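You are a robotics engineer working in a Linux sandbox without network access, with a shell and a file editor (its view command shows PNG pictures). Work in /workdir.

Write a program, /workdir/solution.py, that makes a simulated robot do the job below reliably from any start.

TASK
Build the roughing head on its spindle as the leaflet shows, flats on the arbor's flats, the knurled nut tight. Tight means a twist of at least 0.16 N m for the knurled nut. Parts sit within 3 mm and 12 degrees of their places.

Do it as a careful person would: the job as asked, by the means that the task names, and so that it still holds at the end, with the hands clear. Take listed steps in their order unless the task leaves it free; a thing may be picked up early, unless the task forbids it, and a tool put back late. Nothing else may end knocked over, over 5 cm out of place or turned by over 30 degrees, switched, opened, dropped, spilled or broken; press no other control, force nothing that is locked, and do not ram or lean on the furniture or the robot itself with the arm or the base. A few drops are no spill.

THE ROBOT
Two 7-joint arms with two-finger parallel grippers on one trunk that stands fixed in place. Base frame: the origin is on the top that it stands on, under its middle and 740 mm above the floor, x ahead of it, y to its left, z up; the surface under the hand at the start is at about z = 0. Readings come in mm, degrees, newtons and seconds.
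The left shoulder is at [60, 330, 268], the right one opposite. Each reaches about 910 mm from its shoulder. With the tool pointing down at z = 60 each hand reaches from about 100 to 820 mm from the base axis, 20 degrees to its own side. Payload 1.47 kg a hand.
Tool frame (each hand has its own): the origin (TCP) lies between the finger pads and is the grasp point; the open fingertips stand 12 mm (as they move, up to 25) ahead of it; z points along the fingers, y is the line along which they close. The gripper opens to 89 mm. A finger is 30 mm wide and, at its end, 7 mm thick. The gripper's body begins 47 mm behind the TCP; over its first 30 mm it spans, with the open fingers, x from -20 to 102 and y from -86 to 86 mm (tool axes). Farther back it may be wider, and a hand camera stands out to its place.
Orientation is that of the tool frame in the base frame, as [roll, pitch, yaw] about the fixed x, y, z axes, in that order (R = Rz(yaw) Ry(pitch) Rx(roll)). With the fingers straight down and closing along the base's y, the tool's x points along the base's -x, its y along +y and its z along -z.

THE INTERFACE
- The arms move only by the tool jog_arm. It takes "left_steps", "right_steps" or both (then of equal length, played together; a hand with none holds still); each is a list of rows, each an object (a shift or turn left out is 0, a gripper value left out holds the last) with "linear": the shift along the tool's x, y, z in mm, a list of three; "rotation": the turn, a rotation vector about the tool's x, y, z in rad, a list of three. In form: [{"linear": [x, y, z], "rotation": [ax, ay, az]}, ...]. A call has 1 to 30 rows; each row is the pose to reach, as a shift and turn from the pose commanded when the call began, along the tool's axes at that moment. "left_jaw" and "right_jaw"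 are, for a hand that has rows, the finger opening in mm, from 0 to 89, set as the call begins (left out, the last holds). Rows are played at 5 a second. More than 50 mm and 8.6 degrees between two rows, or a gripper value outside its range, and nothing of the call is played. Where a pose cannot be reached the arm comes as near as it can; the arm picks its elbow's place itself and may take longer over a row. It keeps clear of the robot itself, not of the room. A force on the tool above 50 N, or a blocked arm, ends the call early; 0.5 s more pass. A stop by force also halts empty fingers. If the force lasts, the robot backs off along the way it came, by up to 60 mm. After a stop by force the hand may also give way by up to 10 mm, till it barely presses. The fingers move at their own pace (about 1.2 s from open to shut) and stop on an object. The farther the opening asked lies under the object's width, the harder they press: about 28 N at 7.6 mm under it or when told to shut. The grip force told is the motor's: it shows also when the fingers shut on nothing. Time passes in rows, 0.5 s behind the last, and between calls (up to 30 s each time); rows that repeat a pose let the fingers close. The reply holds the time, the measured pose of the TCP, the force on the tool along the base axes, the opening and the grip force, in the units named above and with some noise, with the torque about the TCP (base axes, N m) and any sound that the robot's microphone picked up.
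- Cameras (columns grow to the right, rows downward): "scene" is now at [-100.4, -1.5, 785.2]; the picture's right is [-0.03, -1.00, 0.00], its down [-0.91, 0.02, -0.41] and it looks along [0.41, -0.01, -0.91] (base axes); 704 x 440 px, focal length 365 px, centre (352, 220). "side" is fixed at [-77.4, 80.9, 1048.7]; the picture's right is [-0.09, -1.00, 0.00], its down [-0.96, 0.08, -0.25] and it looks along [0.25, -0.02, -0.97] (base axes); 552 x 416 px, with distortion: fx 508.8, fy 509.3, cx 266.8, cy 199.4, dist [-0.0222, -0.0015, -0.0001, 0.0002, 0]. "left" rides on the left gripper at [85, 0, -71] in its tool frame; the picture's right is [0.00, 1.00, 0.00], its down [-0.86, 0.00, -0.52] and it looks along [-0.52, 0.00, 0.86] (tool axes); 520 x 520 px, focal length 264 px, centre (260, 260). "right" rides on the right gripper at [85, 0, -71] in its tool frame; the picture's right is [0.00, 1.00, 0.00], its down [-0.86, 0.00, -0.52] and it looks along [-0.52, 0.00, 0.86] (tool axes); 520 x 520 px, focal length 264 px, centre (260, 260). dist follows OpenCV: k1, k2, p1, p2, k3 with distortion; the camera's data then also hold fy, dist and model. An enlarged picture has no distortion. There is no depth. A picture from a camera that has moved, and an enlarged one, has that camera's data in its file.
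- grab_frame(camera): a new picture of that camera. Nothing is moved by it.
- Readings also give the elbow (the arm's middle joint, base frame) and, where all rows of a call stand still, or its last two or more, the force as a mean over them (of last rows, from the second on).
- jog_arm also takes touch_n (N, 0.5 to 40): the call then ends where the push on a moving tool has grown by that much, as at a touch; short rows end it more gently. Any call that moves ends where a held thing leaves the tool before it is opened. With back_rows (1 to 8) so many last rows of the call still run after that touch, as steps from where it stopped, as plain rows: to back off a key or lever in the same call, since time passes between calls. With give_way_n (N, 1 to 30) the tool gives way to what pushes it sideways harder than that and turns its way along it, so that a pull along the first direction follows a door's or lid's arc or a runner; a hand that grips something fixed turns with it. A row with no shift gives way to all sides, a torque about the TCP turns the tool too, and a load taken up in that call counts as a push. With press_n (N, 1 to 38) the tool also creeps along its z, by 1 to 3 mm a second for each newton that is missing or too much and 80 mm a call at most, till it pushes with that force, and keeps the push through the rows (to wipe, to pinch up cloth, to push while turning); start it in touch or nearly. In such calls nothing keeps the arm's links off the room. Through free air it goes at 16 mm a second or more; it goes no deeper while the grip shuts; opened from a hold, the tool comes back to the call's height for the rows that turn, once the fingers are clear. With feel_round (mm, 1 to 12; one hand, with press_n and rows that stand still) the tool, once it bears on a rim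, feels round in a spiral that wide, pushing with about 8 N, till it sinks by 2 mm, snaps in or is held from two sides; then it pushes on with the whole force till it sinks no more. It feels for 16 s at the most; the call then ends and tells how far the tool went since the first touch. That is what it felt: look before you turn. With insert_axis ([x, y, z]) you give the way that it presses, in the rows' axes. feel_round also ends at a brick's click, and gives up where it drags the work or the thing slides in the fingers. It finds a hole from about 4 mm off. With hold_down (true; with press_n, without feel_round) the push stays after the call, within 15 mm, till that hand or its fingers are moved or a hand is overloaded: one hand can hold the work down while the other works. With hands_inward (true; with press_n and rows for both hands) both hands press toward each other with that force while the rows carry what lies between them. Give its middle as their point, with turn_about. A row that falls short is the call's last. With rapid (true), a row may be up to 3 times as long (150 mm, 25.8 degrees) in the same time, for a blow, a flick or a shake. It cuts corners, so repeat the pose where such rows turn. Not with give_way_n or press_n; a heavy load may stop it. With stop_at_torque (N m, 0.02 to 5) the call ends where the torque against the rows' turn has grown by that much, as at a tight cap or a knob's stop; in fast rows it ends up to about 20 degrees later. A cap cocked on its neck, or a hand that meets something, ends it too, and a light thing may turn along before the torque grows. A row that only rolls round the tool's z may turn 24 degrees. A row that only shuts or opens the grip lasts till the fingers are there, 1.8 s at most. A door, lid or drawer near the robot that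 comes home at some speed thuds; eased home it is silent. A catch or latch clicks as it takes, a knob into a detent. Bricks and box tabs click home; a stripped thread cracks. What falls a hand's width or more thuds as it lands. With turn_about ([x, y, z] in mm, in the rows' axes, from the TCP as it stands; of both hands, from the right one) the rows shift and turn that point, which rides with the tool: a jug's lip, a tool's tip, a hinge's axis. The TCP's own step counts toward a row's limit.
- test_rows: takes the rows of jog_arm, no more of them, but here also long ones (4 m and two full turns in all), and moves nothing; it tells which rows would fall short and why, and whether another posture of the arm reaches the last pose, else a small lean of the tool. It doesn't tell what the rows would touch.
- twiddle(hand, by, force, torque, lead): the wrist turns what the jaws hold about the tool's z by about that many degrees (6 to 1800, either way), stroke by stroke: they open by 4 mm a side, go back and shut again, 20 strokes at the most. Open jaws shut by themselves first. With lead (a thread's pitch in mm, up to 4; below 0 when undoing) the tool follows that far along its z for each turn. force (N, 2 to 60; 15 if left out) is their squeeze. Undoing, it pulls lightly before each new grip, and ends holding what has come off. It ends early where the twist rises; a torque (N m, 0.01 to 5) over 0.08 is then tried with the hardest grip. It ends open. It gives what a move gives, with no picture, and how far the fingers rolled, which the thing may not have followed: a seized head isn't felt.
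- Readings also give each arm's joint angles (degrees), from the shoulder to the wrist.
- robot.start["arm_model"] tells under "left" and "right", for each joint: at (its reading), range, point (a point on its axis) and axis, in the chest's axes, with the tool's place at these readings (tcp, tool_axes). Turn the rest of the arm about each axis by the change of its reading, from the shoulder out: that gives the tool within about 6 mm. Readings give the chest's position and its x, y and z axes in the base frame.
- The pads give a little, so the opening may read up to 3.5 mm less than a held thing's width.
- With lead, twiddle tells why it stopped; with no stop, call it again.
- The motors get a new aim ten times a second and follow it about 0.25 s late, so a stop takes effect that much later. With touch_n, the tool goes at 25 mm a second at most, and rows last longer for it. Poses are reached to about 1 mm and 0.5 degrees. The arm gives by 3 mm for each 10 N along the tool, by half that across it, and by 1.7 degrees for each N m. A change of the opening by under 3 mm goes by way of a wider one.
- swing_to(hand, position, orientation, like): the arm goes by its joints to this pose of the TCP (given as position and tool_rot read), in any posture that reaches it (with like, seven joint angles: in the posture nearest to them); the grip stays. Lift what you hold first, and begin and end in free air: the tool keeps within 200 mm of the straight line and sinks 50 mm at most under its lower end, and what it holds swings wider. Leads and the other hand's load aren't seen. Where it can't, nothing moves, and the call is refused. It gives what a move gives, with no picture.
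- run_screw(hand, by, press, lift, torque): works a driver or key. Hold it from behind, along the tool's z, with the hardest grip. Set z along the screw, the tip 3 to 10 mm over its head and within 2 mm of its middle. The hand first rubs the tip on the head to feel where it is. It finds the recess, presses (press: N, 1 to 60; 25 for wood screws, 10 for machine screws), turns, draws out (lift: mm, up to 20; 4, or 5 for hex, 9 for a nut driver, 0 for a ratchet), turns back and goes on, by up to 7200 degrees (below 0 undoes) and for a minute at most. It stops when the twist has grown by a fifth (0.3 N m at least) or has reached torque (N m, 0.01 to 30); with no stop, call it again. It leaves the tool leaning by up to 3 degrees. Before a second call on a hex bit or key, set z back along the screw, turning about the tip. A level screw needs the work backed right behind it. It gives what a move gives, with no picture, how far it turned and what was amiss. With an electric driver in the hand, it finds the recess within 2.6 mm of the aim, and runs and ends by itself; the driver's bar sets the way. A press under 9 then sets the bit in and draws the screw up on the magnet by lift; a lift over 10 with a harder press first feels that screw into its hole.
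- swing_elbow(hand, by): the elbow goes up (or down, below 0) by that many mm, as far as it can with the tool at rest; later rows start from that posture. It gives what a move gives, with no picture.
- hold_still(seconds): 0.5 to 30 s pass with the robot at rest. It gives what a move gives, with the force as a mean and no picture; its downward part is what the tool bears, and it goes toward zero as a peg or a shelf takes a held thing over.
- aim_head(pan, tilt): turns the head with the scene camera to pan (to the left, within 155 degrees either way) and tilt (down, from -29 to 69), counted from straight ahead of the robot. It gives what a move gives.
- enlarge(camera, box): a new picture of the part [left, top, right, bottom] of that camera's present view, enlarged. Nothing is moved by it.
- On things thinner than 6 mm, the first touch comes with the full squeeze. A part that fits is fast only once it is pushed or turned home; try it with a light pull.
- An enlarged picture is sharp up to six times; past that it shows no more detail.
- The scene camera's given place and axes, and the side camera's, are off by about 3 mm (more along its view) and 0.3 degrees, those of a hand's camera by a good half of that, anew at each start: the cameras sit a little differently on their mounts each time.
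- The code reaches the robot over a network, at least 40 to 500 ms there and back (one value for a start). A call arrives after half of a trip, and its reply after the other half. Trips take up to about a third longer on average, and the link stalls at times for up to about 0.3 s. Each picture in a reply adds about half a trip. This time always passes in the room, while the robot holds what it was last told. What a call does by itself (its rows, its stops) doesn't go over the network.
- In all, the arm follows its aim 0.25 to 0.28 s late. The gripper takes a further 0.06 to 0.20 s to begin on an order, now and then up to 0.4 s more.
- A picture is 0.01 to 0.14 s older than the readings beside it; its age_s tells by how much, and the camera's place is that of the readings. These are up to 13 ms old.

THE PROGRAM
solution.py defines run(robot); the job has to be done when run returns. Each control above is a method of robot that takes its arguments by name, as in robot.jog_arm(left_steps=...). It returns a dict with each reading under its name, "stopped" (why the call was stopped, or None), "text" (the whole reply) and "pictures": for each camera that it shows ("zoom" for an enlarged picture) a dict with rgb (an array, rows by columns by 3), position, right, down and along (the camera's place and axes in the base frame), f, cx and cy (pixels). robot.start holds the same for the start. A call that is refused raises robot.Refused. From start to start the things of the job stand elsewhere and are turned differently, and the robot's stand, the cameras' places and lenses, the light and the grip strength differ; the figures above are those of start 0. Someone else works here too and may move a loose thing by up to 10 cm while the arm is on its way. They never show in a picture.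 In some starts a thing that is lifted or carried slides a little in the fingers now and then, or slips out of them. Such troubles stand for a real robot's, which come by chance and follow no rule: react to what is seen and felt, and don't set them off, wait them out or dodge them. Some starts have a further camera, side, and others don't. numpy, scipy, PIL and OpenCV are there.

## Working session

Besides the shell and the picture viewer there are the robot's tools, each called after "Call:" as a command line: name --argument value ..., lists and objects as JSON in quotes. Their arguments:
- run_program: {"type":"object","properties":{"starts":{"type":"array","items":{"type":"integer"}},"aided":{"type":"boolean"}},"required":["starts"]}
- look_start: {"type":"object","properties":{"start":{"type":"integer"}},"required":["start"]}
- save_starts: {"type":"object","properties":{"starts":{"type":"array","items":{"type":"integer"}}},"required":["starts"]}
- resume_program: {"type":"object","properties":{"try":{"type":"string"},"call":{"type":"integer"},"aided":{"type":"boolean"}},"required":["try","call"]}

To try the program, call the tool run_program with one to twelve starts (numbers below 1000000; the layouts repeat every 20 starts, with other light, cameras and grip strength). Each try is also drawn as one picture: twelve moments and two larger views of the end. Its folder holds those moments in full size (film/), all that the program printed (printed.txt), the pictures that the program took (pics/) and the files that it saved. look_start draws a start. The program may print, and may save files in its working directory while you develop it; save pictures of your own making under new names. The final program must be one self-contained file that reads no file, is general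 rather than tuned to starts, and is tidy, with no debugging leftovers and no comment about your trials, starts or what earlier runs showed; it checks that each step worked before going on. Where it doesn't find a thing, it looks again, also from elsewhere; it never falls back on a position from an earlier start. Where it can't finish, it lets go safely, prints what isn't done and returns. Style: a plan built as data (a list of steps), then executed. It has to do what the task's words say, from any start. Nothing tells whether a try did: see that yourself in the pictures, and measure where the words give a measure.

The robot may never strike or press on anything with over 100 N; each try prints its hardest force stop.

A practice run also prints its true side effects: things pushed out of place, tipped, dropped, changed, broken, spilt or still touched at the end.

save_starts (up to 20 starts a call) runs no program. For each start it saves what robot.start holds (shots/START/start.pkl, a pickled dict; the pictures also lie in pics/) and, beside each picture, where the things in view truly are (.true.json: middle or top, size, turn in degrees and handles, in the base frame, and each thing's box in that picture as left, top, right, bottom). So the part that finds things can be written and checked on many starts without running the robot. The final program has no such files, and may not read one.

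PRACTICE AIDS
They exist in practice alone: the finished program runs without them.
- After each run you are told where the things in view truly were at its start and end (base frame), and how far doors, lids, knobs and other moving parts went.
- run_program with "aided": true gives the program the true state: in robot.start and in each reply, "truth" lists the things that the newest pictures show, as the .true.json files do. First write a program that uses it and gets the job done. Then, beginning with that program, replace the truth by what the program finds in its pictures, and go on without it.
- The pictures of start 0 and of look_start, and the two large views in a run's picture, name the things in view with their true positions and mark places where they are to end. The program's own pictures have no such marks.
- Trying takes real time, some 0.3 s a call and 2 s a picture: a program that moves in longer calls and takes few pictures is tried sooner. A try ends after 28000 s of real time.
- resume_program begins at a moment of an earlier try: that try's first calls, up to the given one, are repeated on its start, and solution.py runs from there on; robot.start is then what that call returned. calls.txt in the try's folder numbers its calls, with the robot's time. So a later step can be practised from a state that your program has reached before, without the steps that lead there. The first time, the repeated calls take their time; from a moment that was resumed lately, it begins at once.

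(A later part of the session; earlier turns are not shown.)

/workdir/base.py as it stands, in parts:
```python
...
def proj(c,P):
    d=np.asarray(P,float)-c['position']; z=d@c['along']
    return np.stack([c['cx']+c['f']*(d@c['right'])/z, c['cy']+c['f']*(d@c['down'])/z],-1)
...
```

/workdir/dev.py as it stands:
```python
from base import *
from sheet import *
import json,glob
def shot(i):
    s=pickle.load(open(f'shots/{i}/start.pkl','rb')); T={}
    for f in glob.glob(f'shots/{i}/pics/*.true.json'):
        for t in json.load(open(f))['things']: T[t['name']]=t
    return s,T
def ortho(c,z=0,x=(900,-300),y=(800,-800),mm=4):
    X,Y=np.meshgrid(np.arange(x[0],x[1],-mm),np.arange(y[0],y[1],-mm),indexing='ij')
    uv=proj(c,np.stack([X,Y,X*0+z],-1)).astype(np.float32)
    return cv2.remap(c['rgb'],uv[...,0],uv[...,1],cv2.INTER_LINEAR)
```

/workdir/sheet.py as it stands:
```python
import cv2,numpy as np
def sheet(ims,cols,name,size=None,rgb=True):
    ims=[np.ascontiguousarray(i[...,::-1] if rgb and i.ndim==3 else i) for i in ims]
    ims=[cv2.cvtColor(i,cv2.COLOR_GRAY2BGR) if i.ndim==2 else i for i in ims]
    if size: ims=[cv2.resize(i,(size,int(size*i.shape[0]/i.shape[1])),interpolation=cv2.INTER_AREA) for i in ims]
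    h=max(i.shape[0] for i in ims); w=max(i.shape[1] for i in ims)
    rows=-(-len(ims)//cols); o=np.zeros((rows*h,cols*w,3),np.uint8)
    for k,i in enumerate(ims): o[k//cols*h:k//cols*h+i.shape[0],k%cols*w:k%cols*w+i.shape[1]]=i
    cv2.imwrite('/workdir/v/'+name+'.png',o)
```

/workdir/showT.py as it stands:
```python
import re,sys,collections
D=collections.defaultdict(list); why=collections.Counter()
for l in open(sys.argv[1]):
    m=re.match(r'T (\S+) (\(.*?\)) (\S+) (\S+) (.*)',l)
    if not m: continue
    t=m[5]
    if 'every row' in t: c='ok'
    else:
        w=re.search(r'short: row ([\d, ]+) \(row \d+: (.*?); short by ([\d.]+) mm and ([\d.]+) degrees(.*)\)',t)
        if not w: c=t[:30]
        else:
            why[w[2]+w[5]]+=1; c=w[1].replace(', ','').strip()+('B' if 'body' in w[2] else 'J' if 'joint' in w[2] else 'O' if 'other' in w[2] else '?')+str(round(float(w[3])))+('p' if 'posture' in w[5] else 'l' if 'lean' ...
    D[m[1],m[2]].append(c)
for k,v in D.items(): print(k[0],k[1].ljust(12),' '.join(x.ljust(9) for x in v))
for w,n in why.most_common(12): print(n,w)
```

```bash
cd /workdir; grep -v ^T runs/008_start0/printed.txt | cut -c1-220;  python showT.py runs/008_start0/printed.txt | cut -c1-150 | head -26
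```

```text
swing [339.8, 330.0, 399.9] [-179.9, 0.0, 0.2] [-0.5, 0.3, 0.6] [0.01, 0.0, 0.04] 88.9 0.0  3.7 []
[0.3, -36.0, -0.1, 120.3, -0.2, 95.6, 0.4] [-69.7, 330.6, 536.3]
swing [322.9, -234.5, 400.2] [179.9, -0.1, 19.9] [0.8, 0.1, -0.1] [0.0, 0.02, -0.01] 88.9 0.1  7.1 []
[19.0, -36.1, 0.6, 120.4, 0.3, 95.6, -0.3] [-62.0, -373.7, 535.2]
swing [259.4, -162.5, 229.5] [179.9, -0.2, 40.1] [-1.1, -0.4, -0.3] [-0.04, -0.02, -0.02] 88.9 0.0  11.9 []
[124.3, -34.4, -59.1, 131.2, 148.9, -71.0, -138.7] [176.7, -425.1, 525.7]
go [  88 -201  200] err [-1.9 -1.4 -0.8] [ 0.13 -0.4   0.05] None [-0.6, -0.2, 0.1] 70.3 [153.2, -57.3, -33.9, 158.2, 150.7, -76.1, -101.8]
go [  88 -201  100] err [-1.8 -1.  99.6] [ 0.13  0.04 -0.05] None [-0.2, -0.2, 0.3] 70.3 [153.1, -57.5, -34.2, 158.0, 150.7, -76.2, -102.1]
go [  88 -201   30] err [0.  0.8 1.1] [-0.32 -0.18 -0.05] None [0.1, -0.8, 0.4] 70.3 [157.1, -26.6, -57.8, 172.3, 133.6, -31.6, -98.5]
go [  88 -201  200] err [-0.3  1.1  1.1] [-0.09 -0.18 -0.05] None [-0.5, 1.4, -1.0] 70.3 [150.9, -55.7, -34.2, 157.2, 151.3, -75.4, -104.9]
go [ 183 -317  200] err [-93.4 113.9   0.7] [-0.24  0.   70.17] None [0.2, -0.5, -0.2] 70.3 [149.8, -56.0, -33.8, 157.5, 151.6, -75.6, -104.1]
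go [ 183 -317  100] err [-93.4 114.  100.7] [-0.24  0.   70.17] None [0.3, 0.0, 0.0] 70.3 [149.8, -56.0, -33.8, 157.5, 151.6, -75.6, -104.1]
go [ 183 -317   30] err [-93.4 114.  170.7] [-0.24  0.   70.17] None [0.1, -0.4, -0.5] 70.3 [149.8, -56.0, -33.8, 157.5, 151.6, -75.6, -104.1]
go [ 183 -317  200] err [-93.4 114.    0.7] [-0.24  0.   70.17] None [-0.7, 0.6, 0.2] 70.3 [149.8, -56.0, -33.8, 157.5, 151.6, -75.6, -104.1]
go [ 259 -163  230] err [-1.5  0.4 -1.2] [ 0.22  0.05 -0.2 ] None [0.5, -0.4, 0.7] 70.3 [138.5, -52.6, -59.5, 134.3, 136.3, -82.0, -119.8]
swing [259.3, -163.3, 229.8] [-179.9, 0.1, 40.0] [-0.3, 1.1, 0.6] [0.03, 0.03, 0.02] 70.3 0.1  41.0 []
[-14.1, -16.5, 44.1, 128.7, -167.2, -64.0, 163.1] [21.0, -284.3, 560.0]
go [  88 -201  200] err [20.9  5.2  4.2] [ 0.2  -0.1  -6.85] None [0.5, 0.7, 0.5] 70.3 [23.3, -41.7, 25.5, 153.0, -161.8, -66.6, 129.6]
go [  88 -201  100] err [-0.7 -0.4 -1. ] [-0.22  0.29  0.35] None [1.0, 0.0, 0.4] 70.3 [39.9, -28.4, 25.6, 164.9, -162.2, -42.8, 136.3]
go [  88 -201   30] err [ 0.2 -0.7 -1. ] [-0.3  -0.02  0.25] None [-0.4, 0.1, 0.7] 70.3 [33.1, -11.0, 36.1, 167.4, -163.4, -22.7, 140.3]
go [  88 -201  200] err [-0.9 -0.2 -2. ] [-0.1   0.09  0.35] None [-0.9, -0.5, 0.0] 70.3 [49.3, -38.8, 15.8, 154.5, -169.0, -63.9, 143.6]
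go [ 183 -317  200] err [-81.1  98.   -1.6] [ 0.2   0.25 60.77] None [0.1, 0.1, -0.9] 70.3 [52.8, -40.4, 8.2, 156.1, -173.8, -64.3, 154.5]
go [ 183 -317  100] err [-81.1  98.2  98.5] [5.000e-02 2.300e-01 6.087e+01] None [0.0, -0.1, -0.1] 70.3 [52.8, -40.3, 8.3, 156.0, -173.8, -64.3, 154.5]
go [ 183 -317   30] err [-81.1  98.2 168.5] [5.000e-02 2.300e-01 6.087e+01] None [0.0, 0.8, -0.8] 70.3 [52.8, -40.3, 8.3, 156.0, -173.8, -64.3, 154.5]
go [ 183 -317  200] err [-81.1  98.2  -1.5] [5.000e-02 2.300e-01 6.087e+01] None [-0.6, 0.7, -0.4] 70.3 [52.8, -40.3, 8.3, 156.0, -173.8, -64.3, 154.5]
go [ 259 -163  230] err [ 0.1  0.3 -1. ] [-0.08 -0.06 -0.1 ] None [0.2, 0.1, 0.1] 70.3 [-7.5, -14.9, 39.6, 128.7, -169.6, -63.3, 166.5]
right1 (51, -160)   ok        ok        ok        ok        ok        ok        ok        6J6p      6J47p     456J44p   3456J24p 
right1 (88, -201)   3456B11p  456B40p   456B10p   ok        ok        ok        ok        ok        456B20p   456B45p   3456J15p 
right1 (140, -239)  3456B9p   456B34p   456B11p   56B5p     456B14p   456B11p   456B11p   ok        456B17p   456B35p   3456J7p  
right1 (183, -317)  3456B13p  3456B5p   456B20p   6B53p     456B15p   456B10p   456B10p   56B56p    456B17p   456B41p   3456B8p  
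right1 (230, -375)  ok        ok        ok        ok        ok        ok        ok        ok        ok        45J14p    3456J7p  
right1 (95, -173)   ok        ok        ok        ok        ok        ok        ok        ok        ok        456J15p   3456J15p 
right1 (193, -254)  ok        456B13p   ok        ok        ok        ok        ok        ok        ok        456B8p    3456J7p  
right1 (246, -321)  ok        ok        ok        ok        ok        ok        ok        ok        ok        456J14p   3456J11p 
right1 (305, -207)  ok        ok        ok        ok        ok        ok        ok        ok        ok        456J16p   3456J12p 
right1 (190, 101)   3456J56p  3456J56p  3456J56p  3456J56p  3456J56p  3456J56p  3456J56p  3456J56p  3456J56p  3456J59p  23456J3p 
right-1 (51, -160)   3456B51p  3456B25p  3456B5p   3456B8p   46B41p    6B8p      ok        ok        ok        ok        ok       
right-1 (88, -201)   3456B43p  3456B34p  3456B22p  3456B22p  3456B9p   4B44p     4B42p     4B45p     456B39p   3456B5p   456B17p  
right-1 (140, -239)  3456B37p  3456B29p  3456B18p  3456B12p  456B38p   456B34p   456B25p   4B35p     456B28p   456B36p   456B22p  
right-1 (183, -317)  23456B11p 3456B42p  3456B35p  3456B12p  456B31p   456B34p   56B36p    46B8p     456B31p   3456B7p   456B36p  
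right-1 (230, -375)  23456B10p 3456B37p  3456B15p  456B23p   ok        6B7p      6J5p      6J5p      6J5p      6J5p      6J5p     
right-1 (95, -173)   3456B37p  3456B16p  3456B9p   456B42p   46B31p    6B9p      ok        4B7p      ok        ok        ok       
right-1 (193, -254)  3456B28p  3456B15p  3456B5p   456B21p   6B9p      ok        ok        ok        ok        6B16p     ok       
right-1 (246, -321)  3456B38p  3456B18p  45B7p     ok        ok        ok        ok        ok        ok        ok        6J7p     
right-1 (305, -207)  3456J10p  456J13p   ok        ok        ok        ok        ok        ok        ok        ok        ok       
right-1 (190, 101)   23456B13p 3456B47p  456B59p   ok        ok        ok        ok        ok        ok        ok        ok       
33 the arm would meet the robot's body; another posture of the arm reaches the last pose
21 the arm would meet the robot's body; no clear posture reaches the last pose from here
10 joint 6, 7 at its end (1 is at the shoulder); another posture of the arm reaches the last pose
9 joint 1 at its end (1 is at the shoulder); another posture of the arm reaches the last pose
6 joint 5 at its end (1 is at the shoulder); another posture of the arm reaches the last pose
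5 joint 1, 7 at its end (1 is at the shoulder); another posture of the arm reaches the last pose
```

```bash
cd /workdir; cat > t.py <<'EOF'
from dev import *
ims=[]
for i in range(20):
    s,T=shot(i); L=T['leaflet']; a=np.radians(L['yaw']); u=np.array([np.cos(a),np.sin(a),0]); n=np.array([-np.sin(a),np.cos(a),0])
    foot=np.array(L['centre'])*[1,1,0]-96.5*n; lean=np.radians(27); up=n*np.sin(lean)+np.array([0,0,np.cos(lean)])
    V,U=np.meshgrid(np.arange(320,-20,-1.5),np.arange(-230,230,1.5),indexing='ij')
    P=foot+U[...,None]*u+V[...,None]*up
    best=None
    c=s['pictures']['scene']; uv=proj(c,P).astype(np.float32)
    ims.append(cv2.remap(c['rgb'],uv[...,0],uv[...,1],cv2.INTER_LINEAR))
sheet(ims,5,'a')
med=np.median(np.array([i/np.percentile(i[20:200,20:280].reshape(-1,3),70,axis=0) for i in ims]),axis=0)
sheet([cv2.resize((med*200).clip(0,255).astype(np.uint8),None,fx=3,fy=3)],1,'b')
EOF
python t.py
```

```text
(no output)
```

View /workdir/v/a.png

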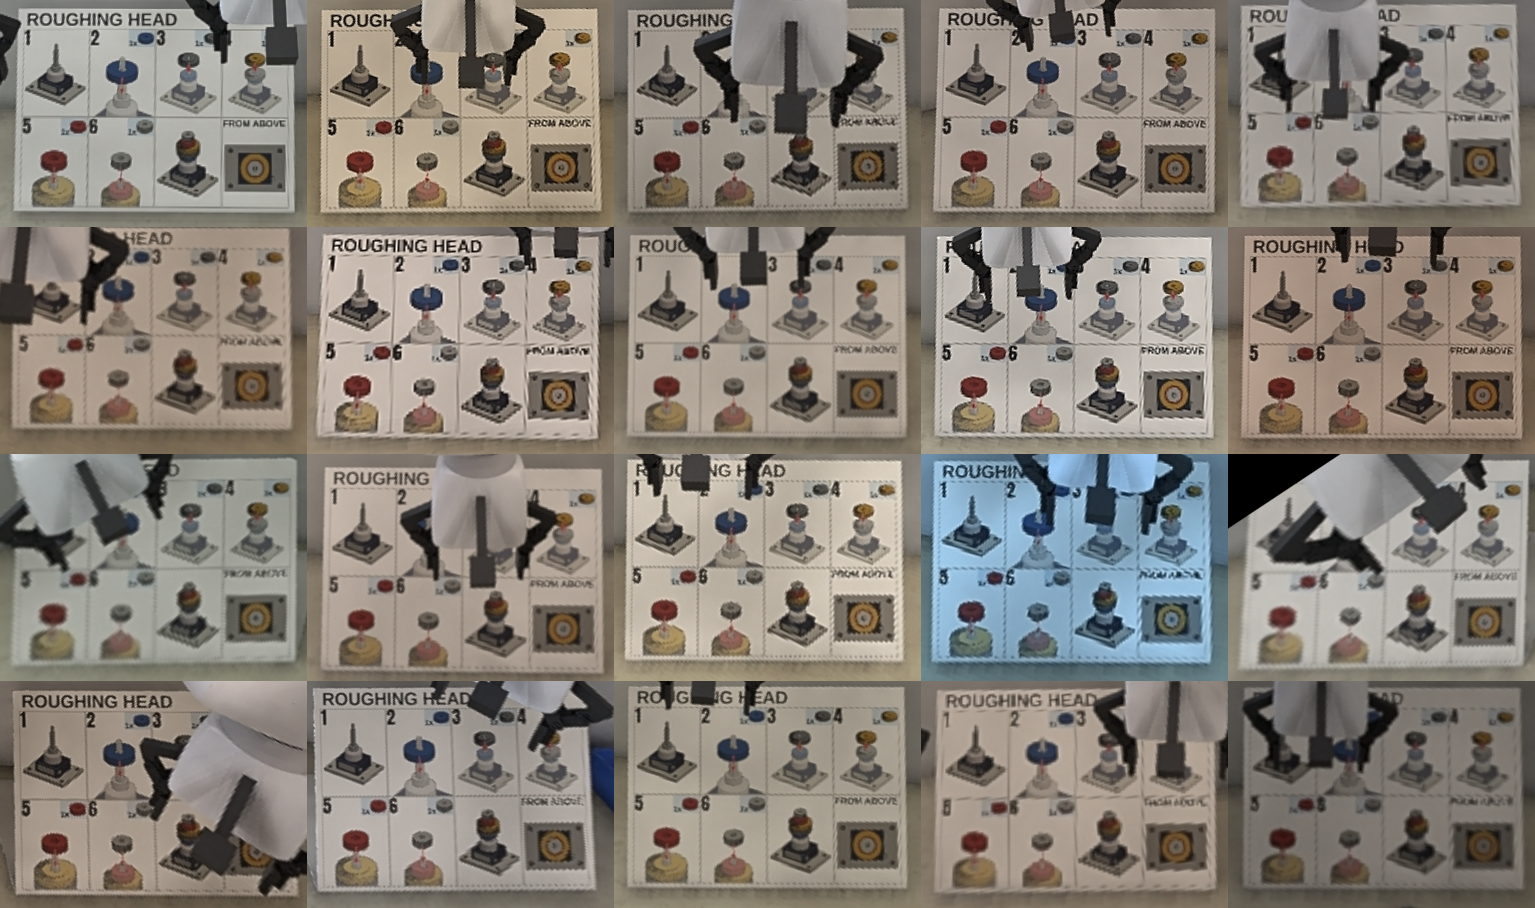

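View /workdir/v/b.png

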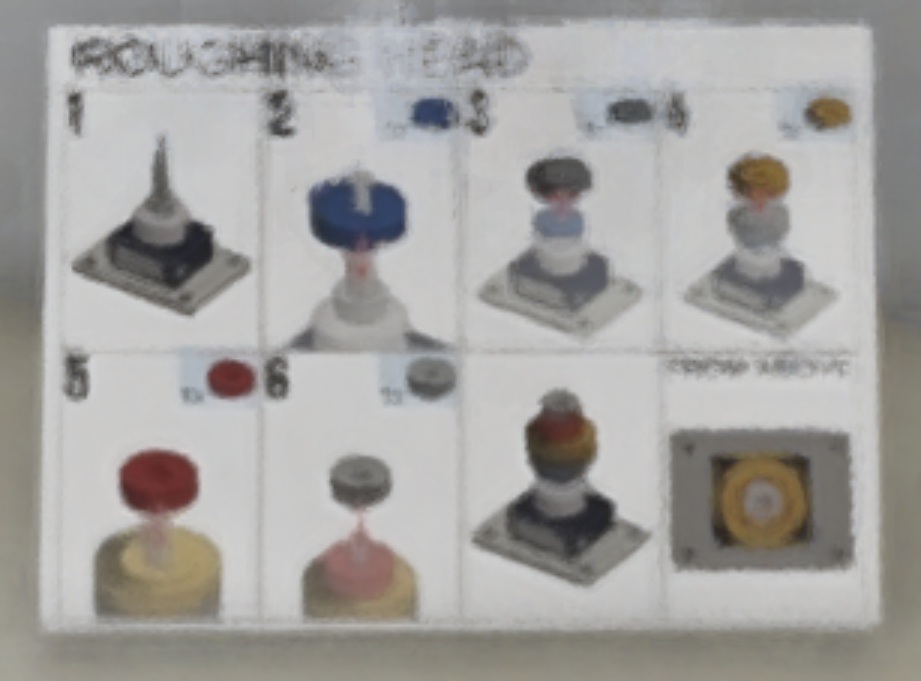

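Call:
save_starts --starts '[20,21,22,23,24,25,26,27,28,29,30,31,32,33,34,35,36,37,38,39]'

```text
shots/20: start.pkl, pics/000_scene.true.json, pics/000_right.true.json, pics/000_left.true.json, pics/000_side.true.json
shots/21: start.pkl, pics/000_scene.true.json, pics/000_right.true.json, pics/000_left.true.json, pics/000_side.true.json
shots/22: start.pkl, pics/000_scene.true.json, pics/000_right.true.json, pics/000_left.true.json, pics/000_side.true.json
shots/23: start.pkl, pics/000_scene.true.json, pics/000_right.true.json, pics/000_left.true.json, pics/000_side.true.json
shots/24: start.pkl, pics/000_scene.true.json, pics/000_right.true.json, pics/000_left.true.json, pics/000_side.true.json
shots/25: start.pkl, pics/000_scene.true.json, pics/000_right.true.json, pics/000_left.true.json, pics/000_side.true.json
shots/26: start.pkl, pics/000_scene.true.json, pics/000_right.true.json, pics/000_left.true.json, pics/000_side.true.json
shots/27: start.pkl, pics/000_scene.true.json, pics/000_right.true.json, pics/000_left.true.json, pics/000_side.true.json
shots/28: start.pkl, pics/000_scene.true.json, pics/000_right.true.json, pics/000_left.true.json, pics/000_side.true.json
shots/29: start.pkl, pics/000_scene.true.json, pics/000_right.true.json, pics/000_left.true.json, pics/000_side.true.json
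shots/30: start.pkl, pics/000_scene.true.json, pics/000_right.true.json, pics/000_left.true.json, pics/000_side.true.json
shots/31: start.pkl, pics/000_scene.true.json, pics/000_right.true.json, pics/000_left.true.json, pics/000_side.true.json
shots/32: start.pkl, pics/000_scene.true.json, pics/000_right.true.json, pics/000_left.true.json, pics/000_side.true.json
shots/33: start.pkl, pics/000_scene.true.json, pics/000_right.true.json, pics/000_left.true.json, pics/000_side.true.json
shots/34: start.pkl, pics/000_scene.true.json, pics/000_right.true.json, pics/000_left.true.json, pics/000_side.true.json
shots/35: start.pkl, pics/000_scene.true.json, pics/000_right.true.json, pics/000_left.true.json, pics/000_side.true.json
shots/36: start.pkl, pics/000_scene.true.json, pics/000_right.true.json, pics/000_left.true.json, pics/000_side.true.json
shots/37: start.pkl, pics/000_scene.true.json, pics/000_right.true.json, pics/000_left.true.json, pics/000_side.true.json
shots/38: start.pkl, pics/000_scene.true.json, pics/000_right.true.json, pics/000_left.true.json, pics/000_side.true.json
shots/39: start.pkl, pics/000_scene.true.json, pics/000_right.true.json, pics/000_left.true.json, pics/000_side.true.json
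```

Call:
save_starts --starts '[40,41,42,43,44,45,46,47,48,49,50,51,52,53,54,55,56,57,58,59]'

```text
shots/40: start.pkl, pics/000_scene.true.json, pics/000_right.true.json, pics/000_left.true.json, pics/000_side.true.json
shots/41: start.pkl, pics/000_scene.true.json, pics/000_right.true.json, pics/000_left.true.json, pics/000_side.true.json
shots/42: start.pkl, pics/000_scene.true.json, pics/000_right.true.json, pics/000_left.true.json, pics/000_side.true.json
shots/43: start.pkl, pics/000_scene.true.json, pics/000_right.true.json, pics/000_left.true.json, pics/000_side.true.json
shots/44: start.pkl, pics/000_scene.true.json, pics/000_right.true.json, pics/000_left.true.json, pics/000_side.true.json
shots/45: start.pkl, pics/000_scene.true.json, pics/000_right.true.json, pics/000_left.true.json, pics/000_side.true.json
shots/46: start.pkl, pics/000_scene.true.json, pics/000_right.true.json, pics/000_left.true.json, pics/000_side.true.json
shots/47: start.pkl, pics/000_scene.true.json, pics/000_right.true.json, pics/000_left.true.json, pics/000_side.true.json
shots/48: start.pkl, pics/000_scene.true.json, pics/000_right.true.json, pics/000_left.true.json, pics/000_side.true.json
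shots/49: start.pkl, pics/000_scene.true.json, pics/000_right.true.json, pics/000_left.true.json, pics/000_side.true.json
shots/50: start.pkl, pics/000_scene.true.json, pics/000_right.true.json, pics/000_left.true.json, pics/000_side.true.json
shots/51: start.pkl, pics/000_scene.true.json, pics/000_right.true.json, pics/000_left.true.json, pics/000_side.true.json
shots/52: start.pkl, pics/000_scene.true.json, pics/000_right.true.json, pics/000_left.true.json, pics/000_side.true.json
shots/53: start.pkl, pics/000_scene.true.json, pics/000_right.true.json, pics/000_left.true.json, pics/000_side.true.json
shots/54: start.pkl, pics/000_scene.true.json, pics/000_right.true.json, pics/000_left.true.json, pics/000_side.true.json
shots/55: start.pkl, pics/000_scene.true.json, pics/000_right.true.json, pics/000_left.true.json, pics/000_side.true.json
shots/56: start.pkl, pics/000_scene.true.json, pics/000_right.true.json, pics/000_left.true.json, pics/000_side.true.json
shots/57: start.pkl, pics/000_scene.true.json, pics/000_right.true.json, pics/000_left.true.json, pics/000_side.true.json
shots/58: start.pkl, pics/000_scene.true.json, pics/000_right.true.json, pics/000_left.true.json, pics/000_side.true.json
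shots/59: start.pkl, pics/000_scene.true.json, pics/000_right.true.json, pics/000_left.true.json, pics/000_side.true.json
```

```bash
cd /workdir; mkdir -p src; cat > src/00_head.py <<'EOF'
"""Builds the roughing head on its spindle: two flanges, two wire wheels and the knurled nut.

Lengths are in mm, angles in degrees, and places in the base frame unless a name says otherwise.
"""
from dataclasses import dataclass

import cv2
import numpy as np
from scipy.ndimage import map_coordinates
from scipy.optimize import least_squares
from scipy.spatial.transform import Rotation


# ------------------------------------------------------------------ the job

@dataclass(frozen=True)
class Part:
    name: str
    radius: float
    height: float
    face: float     # radius of the flat top face
    seat: float     # height of its underside in the finished head
    colour: str
    keyed: bool = True      # its bore has the two flats


BACK_FLANGE = Part("back flange", 22.0, 11.0, 21.8, 70.0, "blue")
STEEL_WHEEL = Part("steel wire wheel", 29.0, 13.0, 17.4, 81.0, "grey")
BRASS_WHEEL = Part("brass wire wheel", 29.0, 13.0, 17.4, 94.0, "yellow")
FRONT_FLANGE = Part("front flange", 18.0, 11.0, 17.8, 107.0, "red")
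NUT = Part("knurled nut", 15.0, 16.0, 14.7, 118.0, "grey", keyed=False)
PARTS = (BACK_FLANGE, STEEL_WHEEL, BRASS_WHEEL, FRONT_FLANGE, NUT)


# ------------------------------------------------------------------ geometry

UP = np.array([0.0, 0.0, 1.0])


def wrap(angle, period=360.0):
    return (angle + period / 2) % period - period / 2


def heading(angle):
    a = np.radians(angle)
    return np.stack([np.cos(a), np.sin(a), 0 * a], -1)


def bearing(vector):
    return np.degrees(np.arctan2(vector[1], vector[0]))


def turn(rotvec):
    return Rotation.from_rotvec(rotvec, degrees=True).as_matrix()


def at_height(point, z):
    return np.array([point[0], point[1], z], float)


def apart(a, b):
    """Distance on the table."""
    return float(np.hypot(a[0] - b[0], a[1] - b[1]))


@dataclass
class Frame:
    origin: np.ndarray
    axes: np.ndarray

    @staticmethod
    def level(point, yaw):
        return Frame(np.array(point, float), turn(UP * yaw))

    @property
    def yaw(self):
        return bearing(self.axes[:, 0])

    def outer(self, points):
        return self.origin + np.asarray(points, float) @ self.axes.T

    def inner(self, points):
        return (np.asarray(points, float) - self.origin) @ self.axes

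    def __matmul__(self, other):
        return Frame(self.outer(other.origin), self.axes @ other.axes)

    def inverse(self):
        return Frame(-self.origin @ self.axes, self.axes.T)

    def shifted(self, by):
        return Frame(self.origin + by, self.axes)

    def nudged(self, change):
        """This frame after a shift (three values) and a turn (three more) along its own axes."""
        return self @ Frame(np.asarray(change[:3], float), turn(change[3:6]))

EOF
cat > src/10_view.py <<'EOF'

# ------------------------------------------------------------------ pictures

class View:
    """A picture with the camera that took it."""

    def __init__(self, picture, mount=np.zeros(6)):
        self.rgb = np.asarray(picture["rgb"], np.uint8)
        self.f, self.centre = picture["f"], np.array([picture["cx"], picture["cy"]]) - 0.5
        axes = np.column_stack([picture["right"], picture["down"], picture["along"]])
        self.told = Frame(np.array(picture["position"], float), Rotation.from_matrix(axes).as_matrix())
        self.camera = self.told.nudged(mount)
        self.log = np.log(cv2.GaussianBlur(self.rgb.astype(np.float32), (0, 0), 0.6) + 8.0)

    def pixels(self, points, camera=None):
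        local = (camera or self.camera).inner(points)
        return self.centre + self.f * local[..., :2] / np.maximum(local[..., 2:], 1e-3)

    def shows(self, pixels, margin=1.0):
        size = np.array(self.rgb.shape[1::-1]) - 1 - margin
        return np.all((pixels >= margin) & (pixels <= size), -1)

    def colours(self, points):
        """Log colours at a 2-D array of points, and which of them lie in the picture."""
        pixels = np.clip(self.pixels(points), -9.0, 9999.0).astype(np.float32)
        return cv2.remap(self.log, pixels, None, cv2.INTER_LINEAR, borderMode=cv2.BORDER_REPLICATE), self.shows(pixels)


def table_grid(xs, ys, z):
    x, y = np.meshgrid(xs, ys, indexing="ij")
    return np.stack([x, y, np.full_like(x, z)], -1)


# Patterns are lists of (x, y, z, r, g, b): a spot in the thing's own frame and its rough colour.
PAPER, INK, NAVY, METAL = (200, 200, 200), (70, 70, 72), (32, 33, 52), (150, 148, 148)
BOARD_LEAN, BOARD_HALF_WIDTH, BOARD_TOP, BOARD_DEPTH = 28.0, 210.0, 265.0, 193.0


def on_board(across, up, colour):
    lean = np.radians(BOARD_LEAN)
    return (up * np.sin(lean), -across, up * np.cos(lean), *colour)


LEAFLET_PATTERN = np.array(
    [on_board(*spot) for spot in (
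        (-150, 190, (50, 50, 60)), (-64, 210, (35, 60, 110)), (-38, 210, (35, 60, 110)), (49, 231, INK),
        (149, 231, (150, 105, 40)), (-150, 80, (135, 40, 40)), (-150, 25, (165, 145, 95)), (-50, 81, (110, 110, 108)),
        (-50, 35, (180, 115, 115)), (50, 57, (50, 50, 60)), (50, 100, (115, 70, 40)), (115, 70, (115, 110, 105)),
        (187, 70, (115, 110, 105)), (150, 54, (150, 105, 45)), (150, 86, (150, 105, 45)), (-114, 131, (135, 40, 40)))]
    + [on_board(across, up, PAPER) for across in (-190, -108, -88, -8, 14, 90) for up in (95, 235)]
    + [on_board(across, up, PAPER) for across, up in (
        (-150, 125), (-60, 120), (-100, 40), (-5, 25), (90, 20), (150, 20), (150, 118), (-195, 50), (110, 235), (190, 235))])

SPINDLE_PATTERN = np.array(
    [(x, y, 35, *NAVY) for x in (-28, 28) for y in (-24, -12, 12, 24)]
    + [(x, y, 35, *NAVY) for x in (-18, 18) for y in (-25, 25)]
    + [(*(18 * heading(a)[:2]), 60, *METAL) for a in range(0, 360, 45)]
    + [(x, y, 6, *METAL) for x in (-52, -44, 44, 52) for y in (-18, 0, 18)]
    + [(x, y, 6, *METAL) for x in (-30, -10, 10, 30) for y in (-40, 40)], float)


def find_pattern(views, pattern, xs, ys, yaws, count=1):
    """The places where a pattern fits best, as (score, frame); each view adds its correlation."""
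    step = xs[1] - xs[0]
    pad = int(np.hypot(pattern[:, 0], pattern[:, 1]).max() / step) + 2
    wide = [np.arange(-pad, len(axis) + pad) * step + axis[0] for axis in (xs, ys)]
    wanted = np.log(pattern[:, 3:] + 8.0)
    wanted = (wanted - wanted.mean(0)).astype(np.float32)
    scores = np.zeros((len(yaws), len(xs), len(ys)), np.float32)
    for view in views:
        layers = {z: view.colours(table_grid(*wide, z)) for z in set(pattern[:, 2])}
        for score, yaw in zip(scores, yaws):
            total = squares = product = seen = 0
            cells = np.rint(pattern[:, :3] @ turn(UP * yaw).T / step).astype(int) + pad
            for (i, j, _), z, colour in zip(cells, pattern[:, 2], wanted):
                window = np.s_[i:i + len(xs), j:j + len(ys)]
                found = layers[z][0][window]
                total, squares, product = total + found, squares + found * found, product + found * colour
                seen = seen + layers[z][1][window]
            spread = (squares - total * total / len(pattern)).sum(-1) + 0.1 * len(pattern)
            match = product.sum(-1) / np.sqrt(spread * (wanted ** 2).sum())
            score += np.where(seen > 0.7 * len(pattern), np.maximum(match, 0) ** 3, 0)
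    best = []
    for _ in range(count):
        k, i, j = np.unravel_index(scores.argmax(), scores.shape)
        best.append((float(scores[k, i, j]), Frame.level([xs[i], ys[j], 0], yaws[k])))
        scores[:, max(i - 10, 0):i + 11, max(j - 10, 0):j + 11] = 0
    return best


def find_leaflet(views):
    """The middle of the leaflet's foot, with x pointing into the board."""
    return find_pattern(views, LEAFLET_PATTERN, np.arange(250, 720, 6.0), np.arange(-450, 450, 6.0),
                        np.arange(-78, 79, 3.0))[0]


def find_spindles(views):
    """Likely places of the spindle, with x along its plate and so along the arbor's flats."""
    return find_pattern(views, SPINDLE_PATTERN, np.arange(100, 600, 4.0), np.arange(-500, 500, 4.0),
                        np.arange(0, 180, 10.0), count=3)

EOF
cat > ld.py <<'EOF'
import glob,pickle,json,sys,time
sys.path.insert(0,'/workdir')
from sheet import sheet
for _f in sorted(glob.glob('/workdir/src/*.py')): exec(compile(open(_f).read(),_f,'exec'))
np.set_printoptions(suppress=True,precision=2,linewidth=170)
def shot(i):
    s=pickle.load(open(f'/workdir/shots/{i}/start.pkl','rb')); T={}
    for f in glob.glob(f'/workdir/shots/{i}/pics/*.true.json'):
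        for t in json.load(open(f))['things']: T[t['name']]=t
    return s,T
EOF
cat > t.py <<'EOF'
from ld import *
for i in range(40):
    s,T=shot(i); V=[View(s['pictures'][c]) for c in ('scene','left','right')]
    L=T['leaflet']; yaw=L['yaw']+90; foot=np.array(L['centre'])*[1,1,0]-96.5*heading(yaw)
    t=time.process_time(); sc,F=find_leaflet(V); t1=time.process_time(); S=find_spindles(V)
    print(i,'leaf %.2f'%sc,Frame.level(foot,yaw).inner(F.origin)[:2].round(),round(F.yaw-yaw),'| sp',[(round(a,2),int(b.origin[0]),int(b.origin[1]),round(b.yaw)) for a,b in S[:2]],'lyaw',yaw,'%.1f %.1f'%(t1-t,time.process_time()-t1))
EOF
python t.py
```

```text
0 leaf 1.69 [-0. -7.] 1 | sp [(1.32, 192, 100, 90), (0.19, 448, -36, 90)] lyaw -1.0 3.2 2.7
1 leaf 1.12 [-1.  3.] -2 | sp [(1.1, 240, -152, 90), (0.22, 476, -212, 80)] lyaw 2.0 3.1 2.6
2 leaf 0.85 [4. 0.] 2 | sp [(1.47, 288, -152, 90), (0.3, 540, -208, 90)] lyaw 4.0 3.2 2.9
3 leaf 1.43 [-0. -8.] 1 | sp [(0.51, 288, -100, 90), (0.15, 448, -128, 160)] lyaw -16.0 3.2 2.4
4 leaf 0.93 [ 0. -3.] 0 | sp [(0.94, 244, -100, 90), (0.2, 512, -284, 80)] lyaw 0.0 3.2 2.7
5 leaf 0.76 [11. -3.] 1 | sp [(0.79, 292, -100, 90), (0.17, 560, -284, 80)] lyaw 5.0 3.0 2.0
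6 leaf 1.48 [ 0. -1.] -2 | sp [(0.52, 288, 204, 90), (0.17, 516, 32, 100)] lyaw 2.0 2.6 1.9
7 leaf 1.16 [-0. -7.] 2 | sp [(1.15, 292, -100, 90), (0.21, 496, -188, 80)] lyaw -2.0 2.4 2.2
8 leaf 0.98 [-4.  0.] -5 | sp [(0.51, 288, -100, 100), (0.22, 532, -240, 80)] lyaw -4.0 3.1 2.9
9 leaf 1.29 [-4. -3.] 0 | sp [(1.49, 236, -100, 90), (0.24, 496, -124, 90)] lyaw 3.0 3.5 2.6
10 leaf 1.50 [-1. -7.] 1 | sp [(1.2, 348, 148, 50), (0.16, 436, -136, 50)] lyaw -46.0 2.6 2.0
11 leaf 0.70 [-12.   1.] -2 | sp [(0.99, 288, -104, 90), (0.25, 504, -192, 80)] lyaw -1.0 2.4 1.8
12 leaf 1.09 [2. 7.] 0 | sp [(1.02, 292, -100, 90), (0.17, 540, -248, 80)] lyaw 3.0 2.6 1.9
13 leaf 1.20 [1. 5.] 1 | sp [(1.24, 344, -152, 90), (0.21, 588, -156, 90)] lyaw 8.0 2.6 2.7
14 leaf 1.28 [-0. -6.] 1 | sp [(1.29, 272, 76, 40), (0.17, 468, 48, 110)] lyaw -61.0 3.8 3.1
15 leaf 1.11 [-1.  1.] 2 | sp [(1.13, 344, -148, 130), (0.19, 560, 276, 130)] lyaw 49.0 3.4 2.9
16 leaf 1.39 [-3. -0.] 2 | sp [(1.01, 344, -148, 140), (0.23, 492, 152, 90)] lyaw 49.0 3.4 2.6
17 leaf 1.47 [-1. -3.] -1 | sp [(0.49, 296, -100, 90), (0.16, 532, -244, 80)] lyaw 7.0 3.0 2.1
18 leaf 1.19 [-4. -6.] -1 | sp [(1.32, 292, 200, 90), (0.23, 548, 52, 100)] lyaw 4.0 2.8 2.6
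19 leaf 1.06 [ 2. -3.] -3 | sp [(1.2, 340, -204, 90), (0.18, 596, -304, 80)] lyaw 3.0 3.1 2.2
20 leaf 1.62 [-1. -1.] -2 | sp [(0.66, 192, 100, 90), (0.16, 460, -32, 0)] lyaw -1.0 2.1 2.1
21 leaf 1.45 [-1.  3.] -2 | sp [(1.02, 240, -148, 90), (0.17, 480, -208, 80)] lyaw 2.0 2.4 2.0
22 leaf 1.14 [-2. -5.] 2 | sp [(1.33, 292, -152, 90), (0.22, 544, -208, 90)] lyaw 4.0 3.3 2.4
23 leaf 0.82 [-3.  4.] -2 | sp [(1.08, 288, -100, 90), (0.17, 448, -124, 70)] lyaw -16.0 3.1 2.2
24 leaf 1.09 [ 0. -3.] 3 | sp [(1.29, 244, -104, 90), (0.31, 508, -288, 80)] lyaw 0.0 2.9 2.0
25 leaf 1.53 [-1. -2.] -2 | sp [(1.36, 292, -104, 90), (0.23, 564, -276, 80)] lyaw 5.0 2.6 2.7
26 leaf 1.36 [ 0. -7.] -2 | sp [(1.04, 288, 192, 90), (0.27, 516, 28, 90)] lyaw 2.0 2.6 2.1
27 leaf 1.41 [-7. -2.] -1 | sp [(1.58, 288, -100, 90), (0.19, 496, -192, 80)] lyaw -2.0 2.7 2.4
28 leaf 1.47 [-4.  0.] -2 | sp [(1.63, 292, -100, 90), (0.24, 536, -244, 80)] lyaw -4.0 2.8 2.2
29 leaf 0.88 [-4. -9.] 0 | sp [(0.57, 236, -104, 90), (0.23, 492, -128, 90)] lyaw 3.0 2.8 2.7
30 leaf 1.22 [-5.  5.] -2 | sp [(0.8, 348, 152, 40), (0.14, 472, 76, 150)] lyaw -46.0 3.0 2.2
31 leaf 1.36 [-6.  1.] -2 | sp [(0.92, 288, -100, 90), (0.18, 504, -184, 80)] lyaw -1.0 2.5 2.0
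32 leaf 1.59 [-5.  1.] 0 | sp [(1.02, 292, -100, 90), (0.2, 532, -252, 80)] lyaw 3.0 2.6 2.4
33 leaf 0.73 [-6. -6.] 1 | sp [(0.86, 340, -152, 90), (0.2, 584, -160, 90)] lyaw 8.0 3.0 2.5
34 leaf 1.68 [ -3. -11.] 1 | sp [(1.36, 276, 76, 40), (0.15, 488, 44, 90)] lyaw -61.0 3.2 1.8
35 leaf 1.27 [3. 4.] -1 | sp [(0.93, 344, -148, 130), (0.18, 532, 220, 100)] lyaw 49.0 2.6 2.2
36 leaf 0.67 [ 6. -1.] 2 | sp [(0.88, 348, -148, 130), (0.24, 548, 184, 130)] lyaw 49.0 3.3 2.3
37 leaf 1.37 [-1. -3.] -1 | sp [(1.23, 292, -100, 90), (0.22, 528, -240, 90)] lyaw 7.0 3.0 2.1
38 leaf 1.06 [3. 6.] 2 | sp [(1.02, 288, 208, 90), (0.21, 552, 60, 90)] lyaw 4.0 3.1 2.6
39 leaf 1.07 [ 2. -3.] 0 | sp [(1.09, 340, -204, 90), (0.15, 596, -300, 80)] lyaw 3.0 3.2 2.6
```

```bash
cd /workdir; cat > src/12_parts.py <<'EOF'

SIGHT_STEP, SIGHT_HEIGHT = 2.0, 11.0


def ring(layer, radius, count=12):
    """The layer as seen from each cell at `count` points on a circle round it."""
    reach = int(radius / SIGHT_STEP) + 1
    wide = cv2.copyMakeBorder(layer, reach, reach, reach, reach, cv2.BORDER_REPLICATE)
    cells = np.rint(heading(np.arange(count) * 360 / count)[:, :2] * radius / SIGHT_STEP).astype(int) + reach
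    return np.array([wide[i:i + layer.shape[0], j:j + layer.shape[1]] for i, j in cells])


def table_contrast(view, xs, ys):
    """How the picture, laid on the table, differs from the table round about: lightness, blueness, redness."""
    colours, seen = view.colours(table_grid(xs, ys, SIGHT_HEIGHT))
    small = np.clip((colours[::3, ::3] - 2.0) * 70, 0, 255).astype(np.uint8)
    table = cv2.resize(cv2.medianBlur(np.ascontiguousarray(small), 25), colours.shape[1::-1]) / np.float32(70) + 2.0
    r, g, b = np.moveaxis(colours - table, -1, 0)
    return (r + g + b) / 3, b - (r + g) / 2, r - g, seen
EOF
cat > t.py <<'EOF'
from ld import *
xs,ys=np.arange(-40,640,2.),np.arange(-640,600,2.)
F={p.name:[] for p in PARTS}; tiles={p.name:[] for p in PARTS}
for i in range(0,60,2):
    s,T=shot(i)
    for c in ('scene','left','right'):
        v=View(s['pictures'][c]); L,B,R,seen=table_contrast(v,xs,ys)
        vis={t['name'] for t in json.load(open(f'shots/{i}/pics/000_{c}.true.json'))['things']}
        for p in PARTS:
            if p.name not in vis: continue
            P=T[p.name]['centre']; a,b=int((P[0]+40)/2),int((P[1]+640)/2)
            if not seen[a-15:a+15,b-15:b+15].all() or a<25: continue
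            f=[np.median(ring(X[a-25:a+25,b-25:b+25],p.radius*.65)[:,25,25]) for X in (L,B,R)]
            F[p.name].append(f+[L[a-3:a+4,b-3:b+4].min()-f[0]])
            tiles[p.name].append(cv2.resize(np.clip(np.exp(v.colours(table_grid(xs[a-22:a+22],ys[b-22:b+22],11))[0])-8,0,255).astype(np.uint8),None,fx=1.7,fy=1.7))
for n,f in F.items(): print(n,len(f)); print(np.percentile(f,[0,5,50,95,100],axis=0).T)
sheet(tiles['knurled nut'][:60]+tiles['steel wire wheel'][:40]+tiles['brass wire wheel'][:20],20,'a')
EOF
python t.py
```

```text
back flange 56
[[-0.99 -0.91 -0.7  -0.37 -0.27]
 [ 0.6   0.67  0.74  0.81  0.84]
 [-0.48 -0.44 -0.4  -0.34 -0.31]
 [-1.92 -1.42 -0.76 -0.31 -0.19]]
steel wire wheel 64
[[-0.74 -0.68 -0.52 -0.31 -0.2 ]
 [ 0.08  0.11  0.15  0.17  0.2 ]
 [-0.06 -0.05 -0.04 -0.02 -0.01]
 [-1.9  -1.55 -0.96 -0.52 -0.31]]
brass wire wheel 63
[[-0.72 -0.69 -0.5  -0.33 -0.26]
 [-1.01 -0.98 -0.9  -0.76 -0.62]
 [ 0.13  0.16  0.21  0.23  0.24]
 [-1.61 -1.43 -1.06 -0.59 -0.11]]
front flange 57
[[-1.13 -1.08 -0.9  -0.39  0.06]
 [-0.55 -0.53 -0.46 -0.21  0.02]
 [-0.    0.4   0.89  0.97  0.99]
 [-1.8  -1.52 -0.74 -0.04 -0.  ]]
knurled nut 51
[[-0.51 -0.42 -0.27  0.31  0.48]
 [-0.03  0.    0.05  0.12  0.16]
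 [-0.08 -0.03 -0.    0.02  0.02]
 [-2.43 -1.92 -0.78 -0.1  -0.01]]
```

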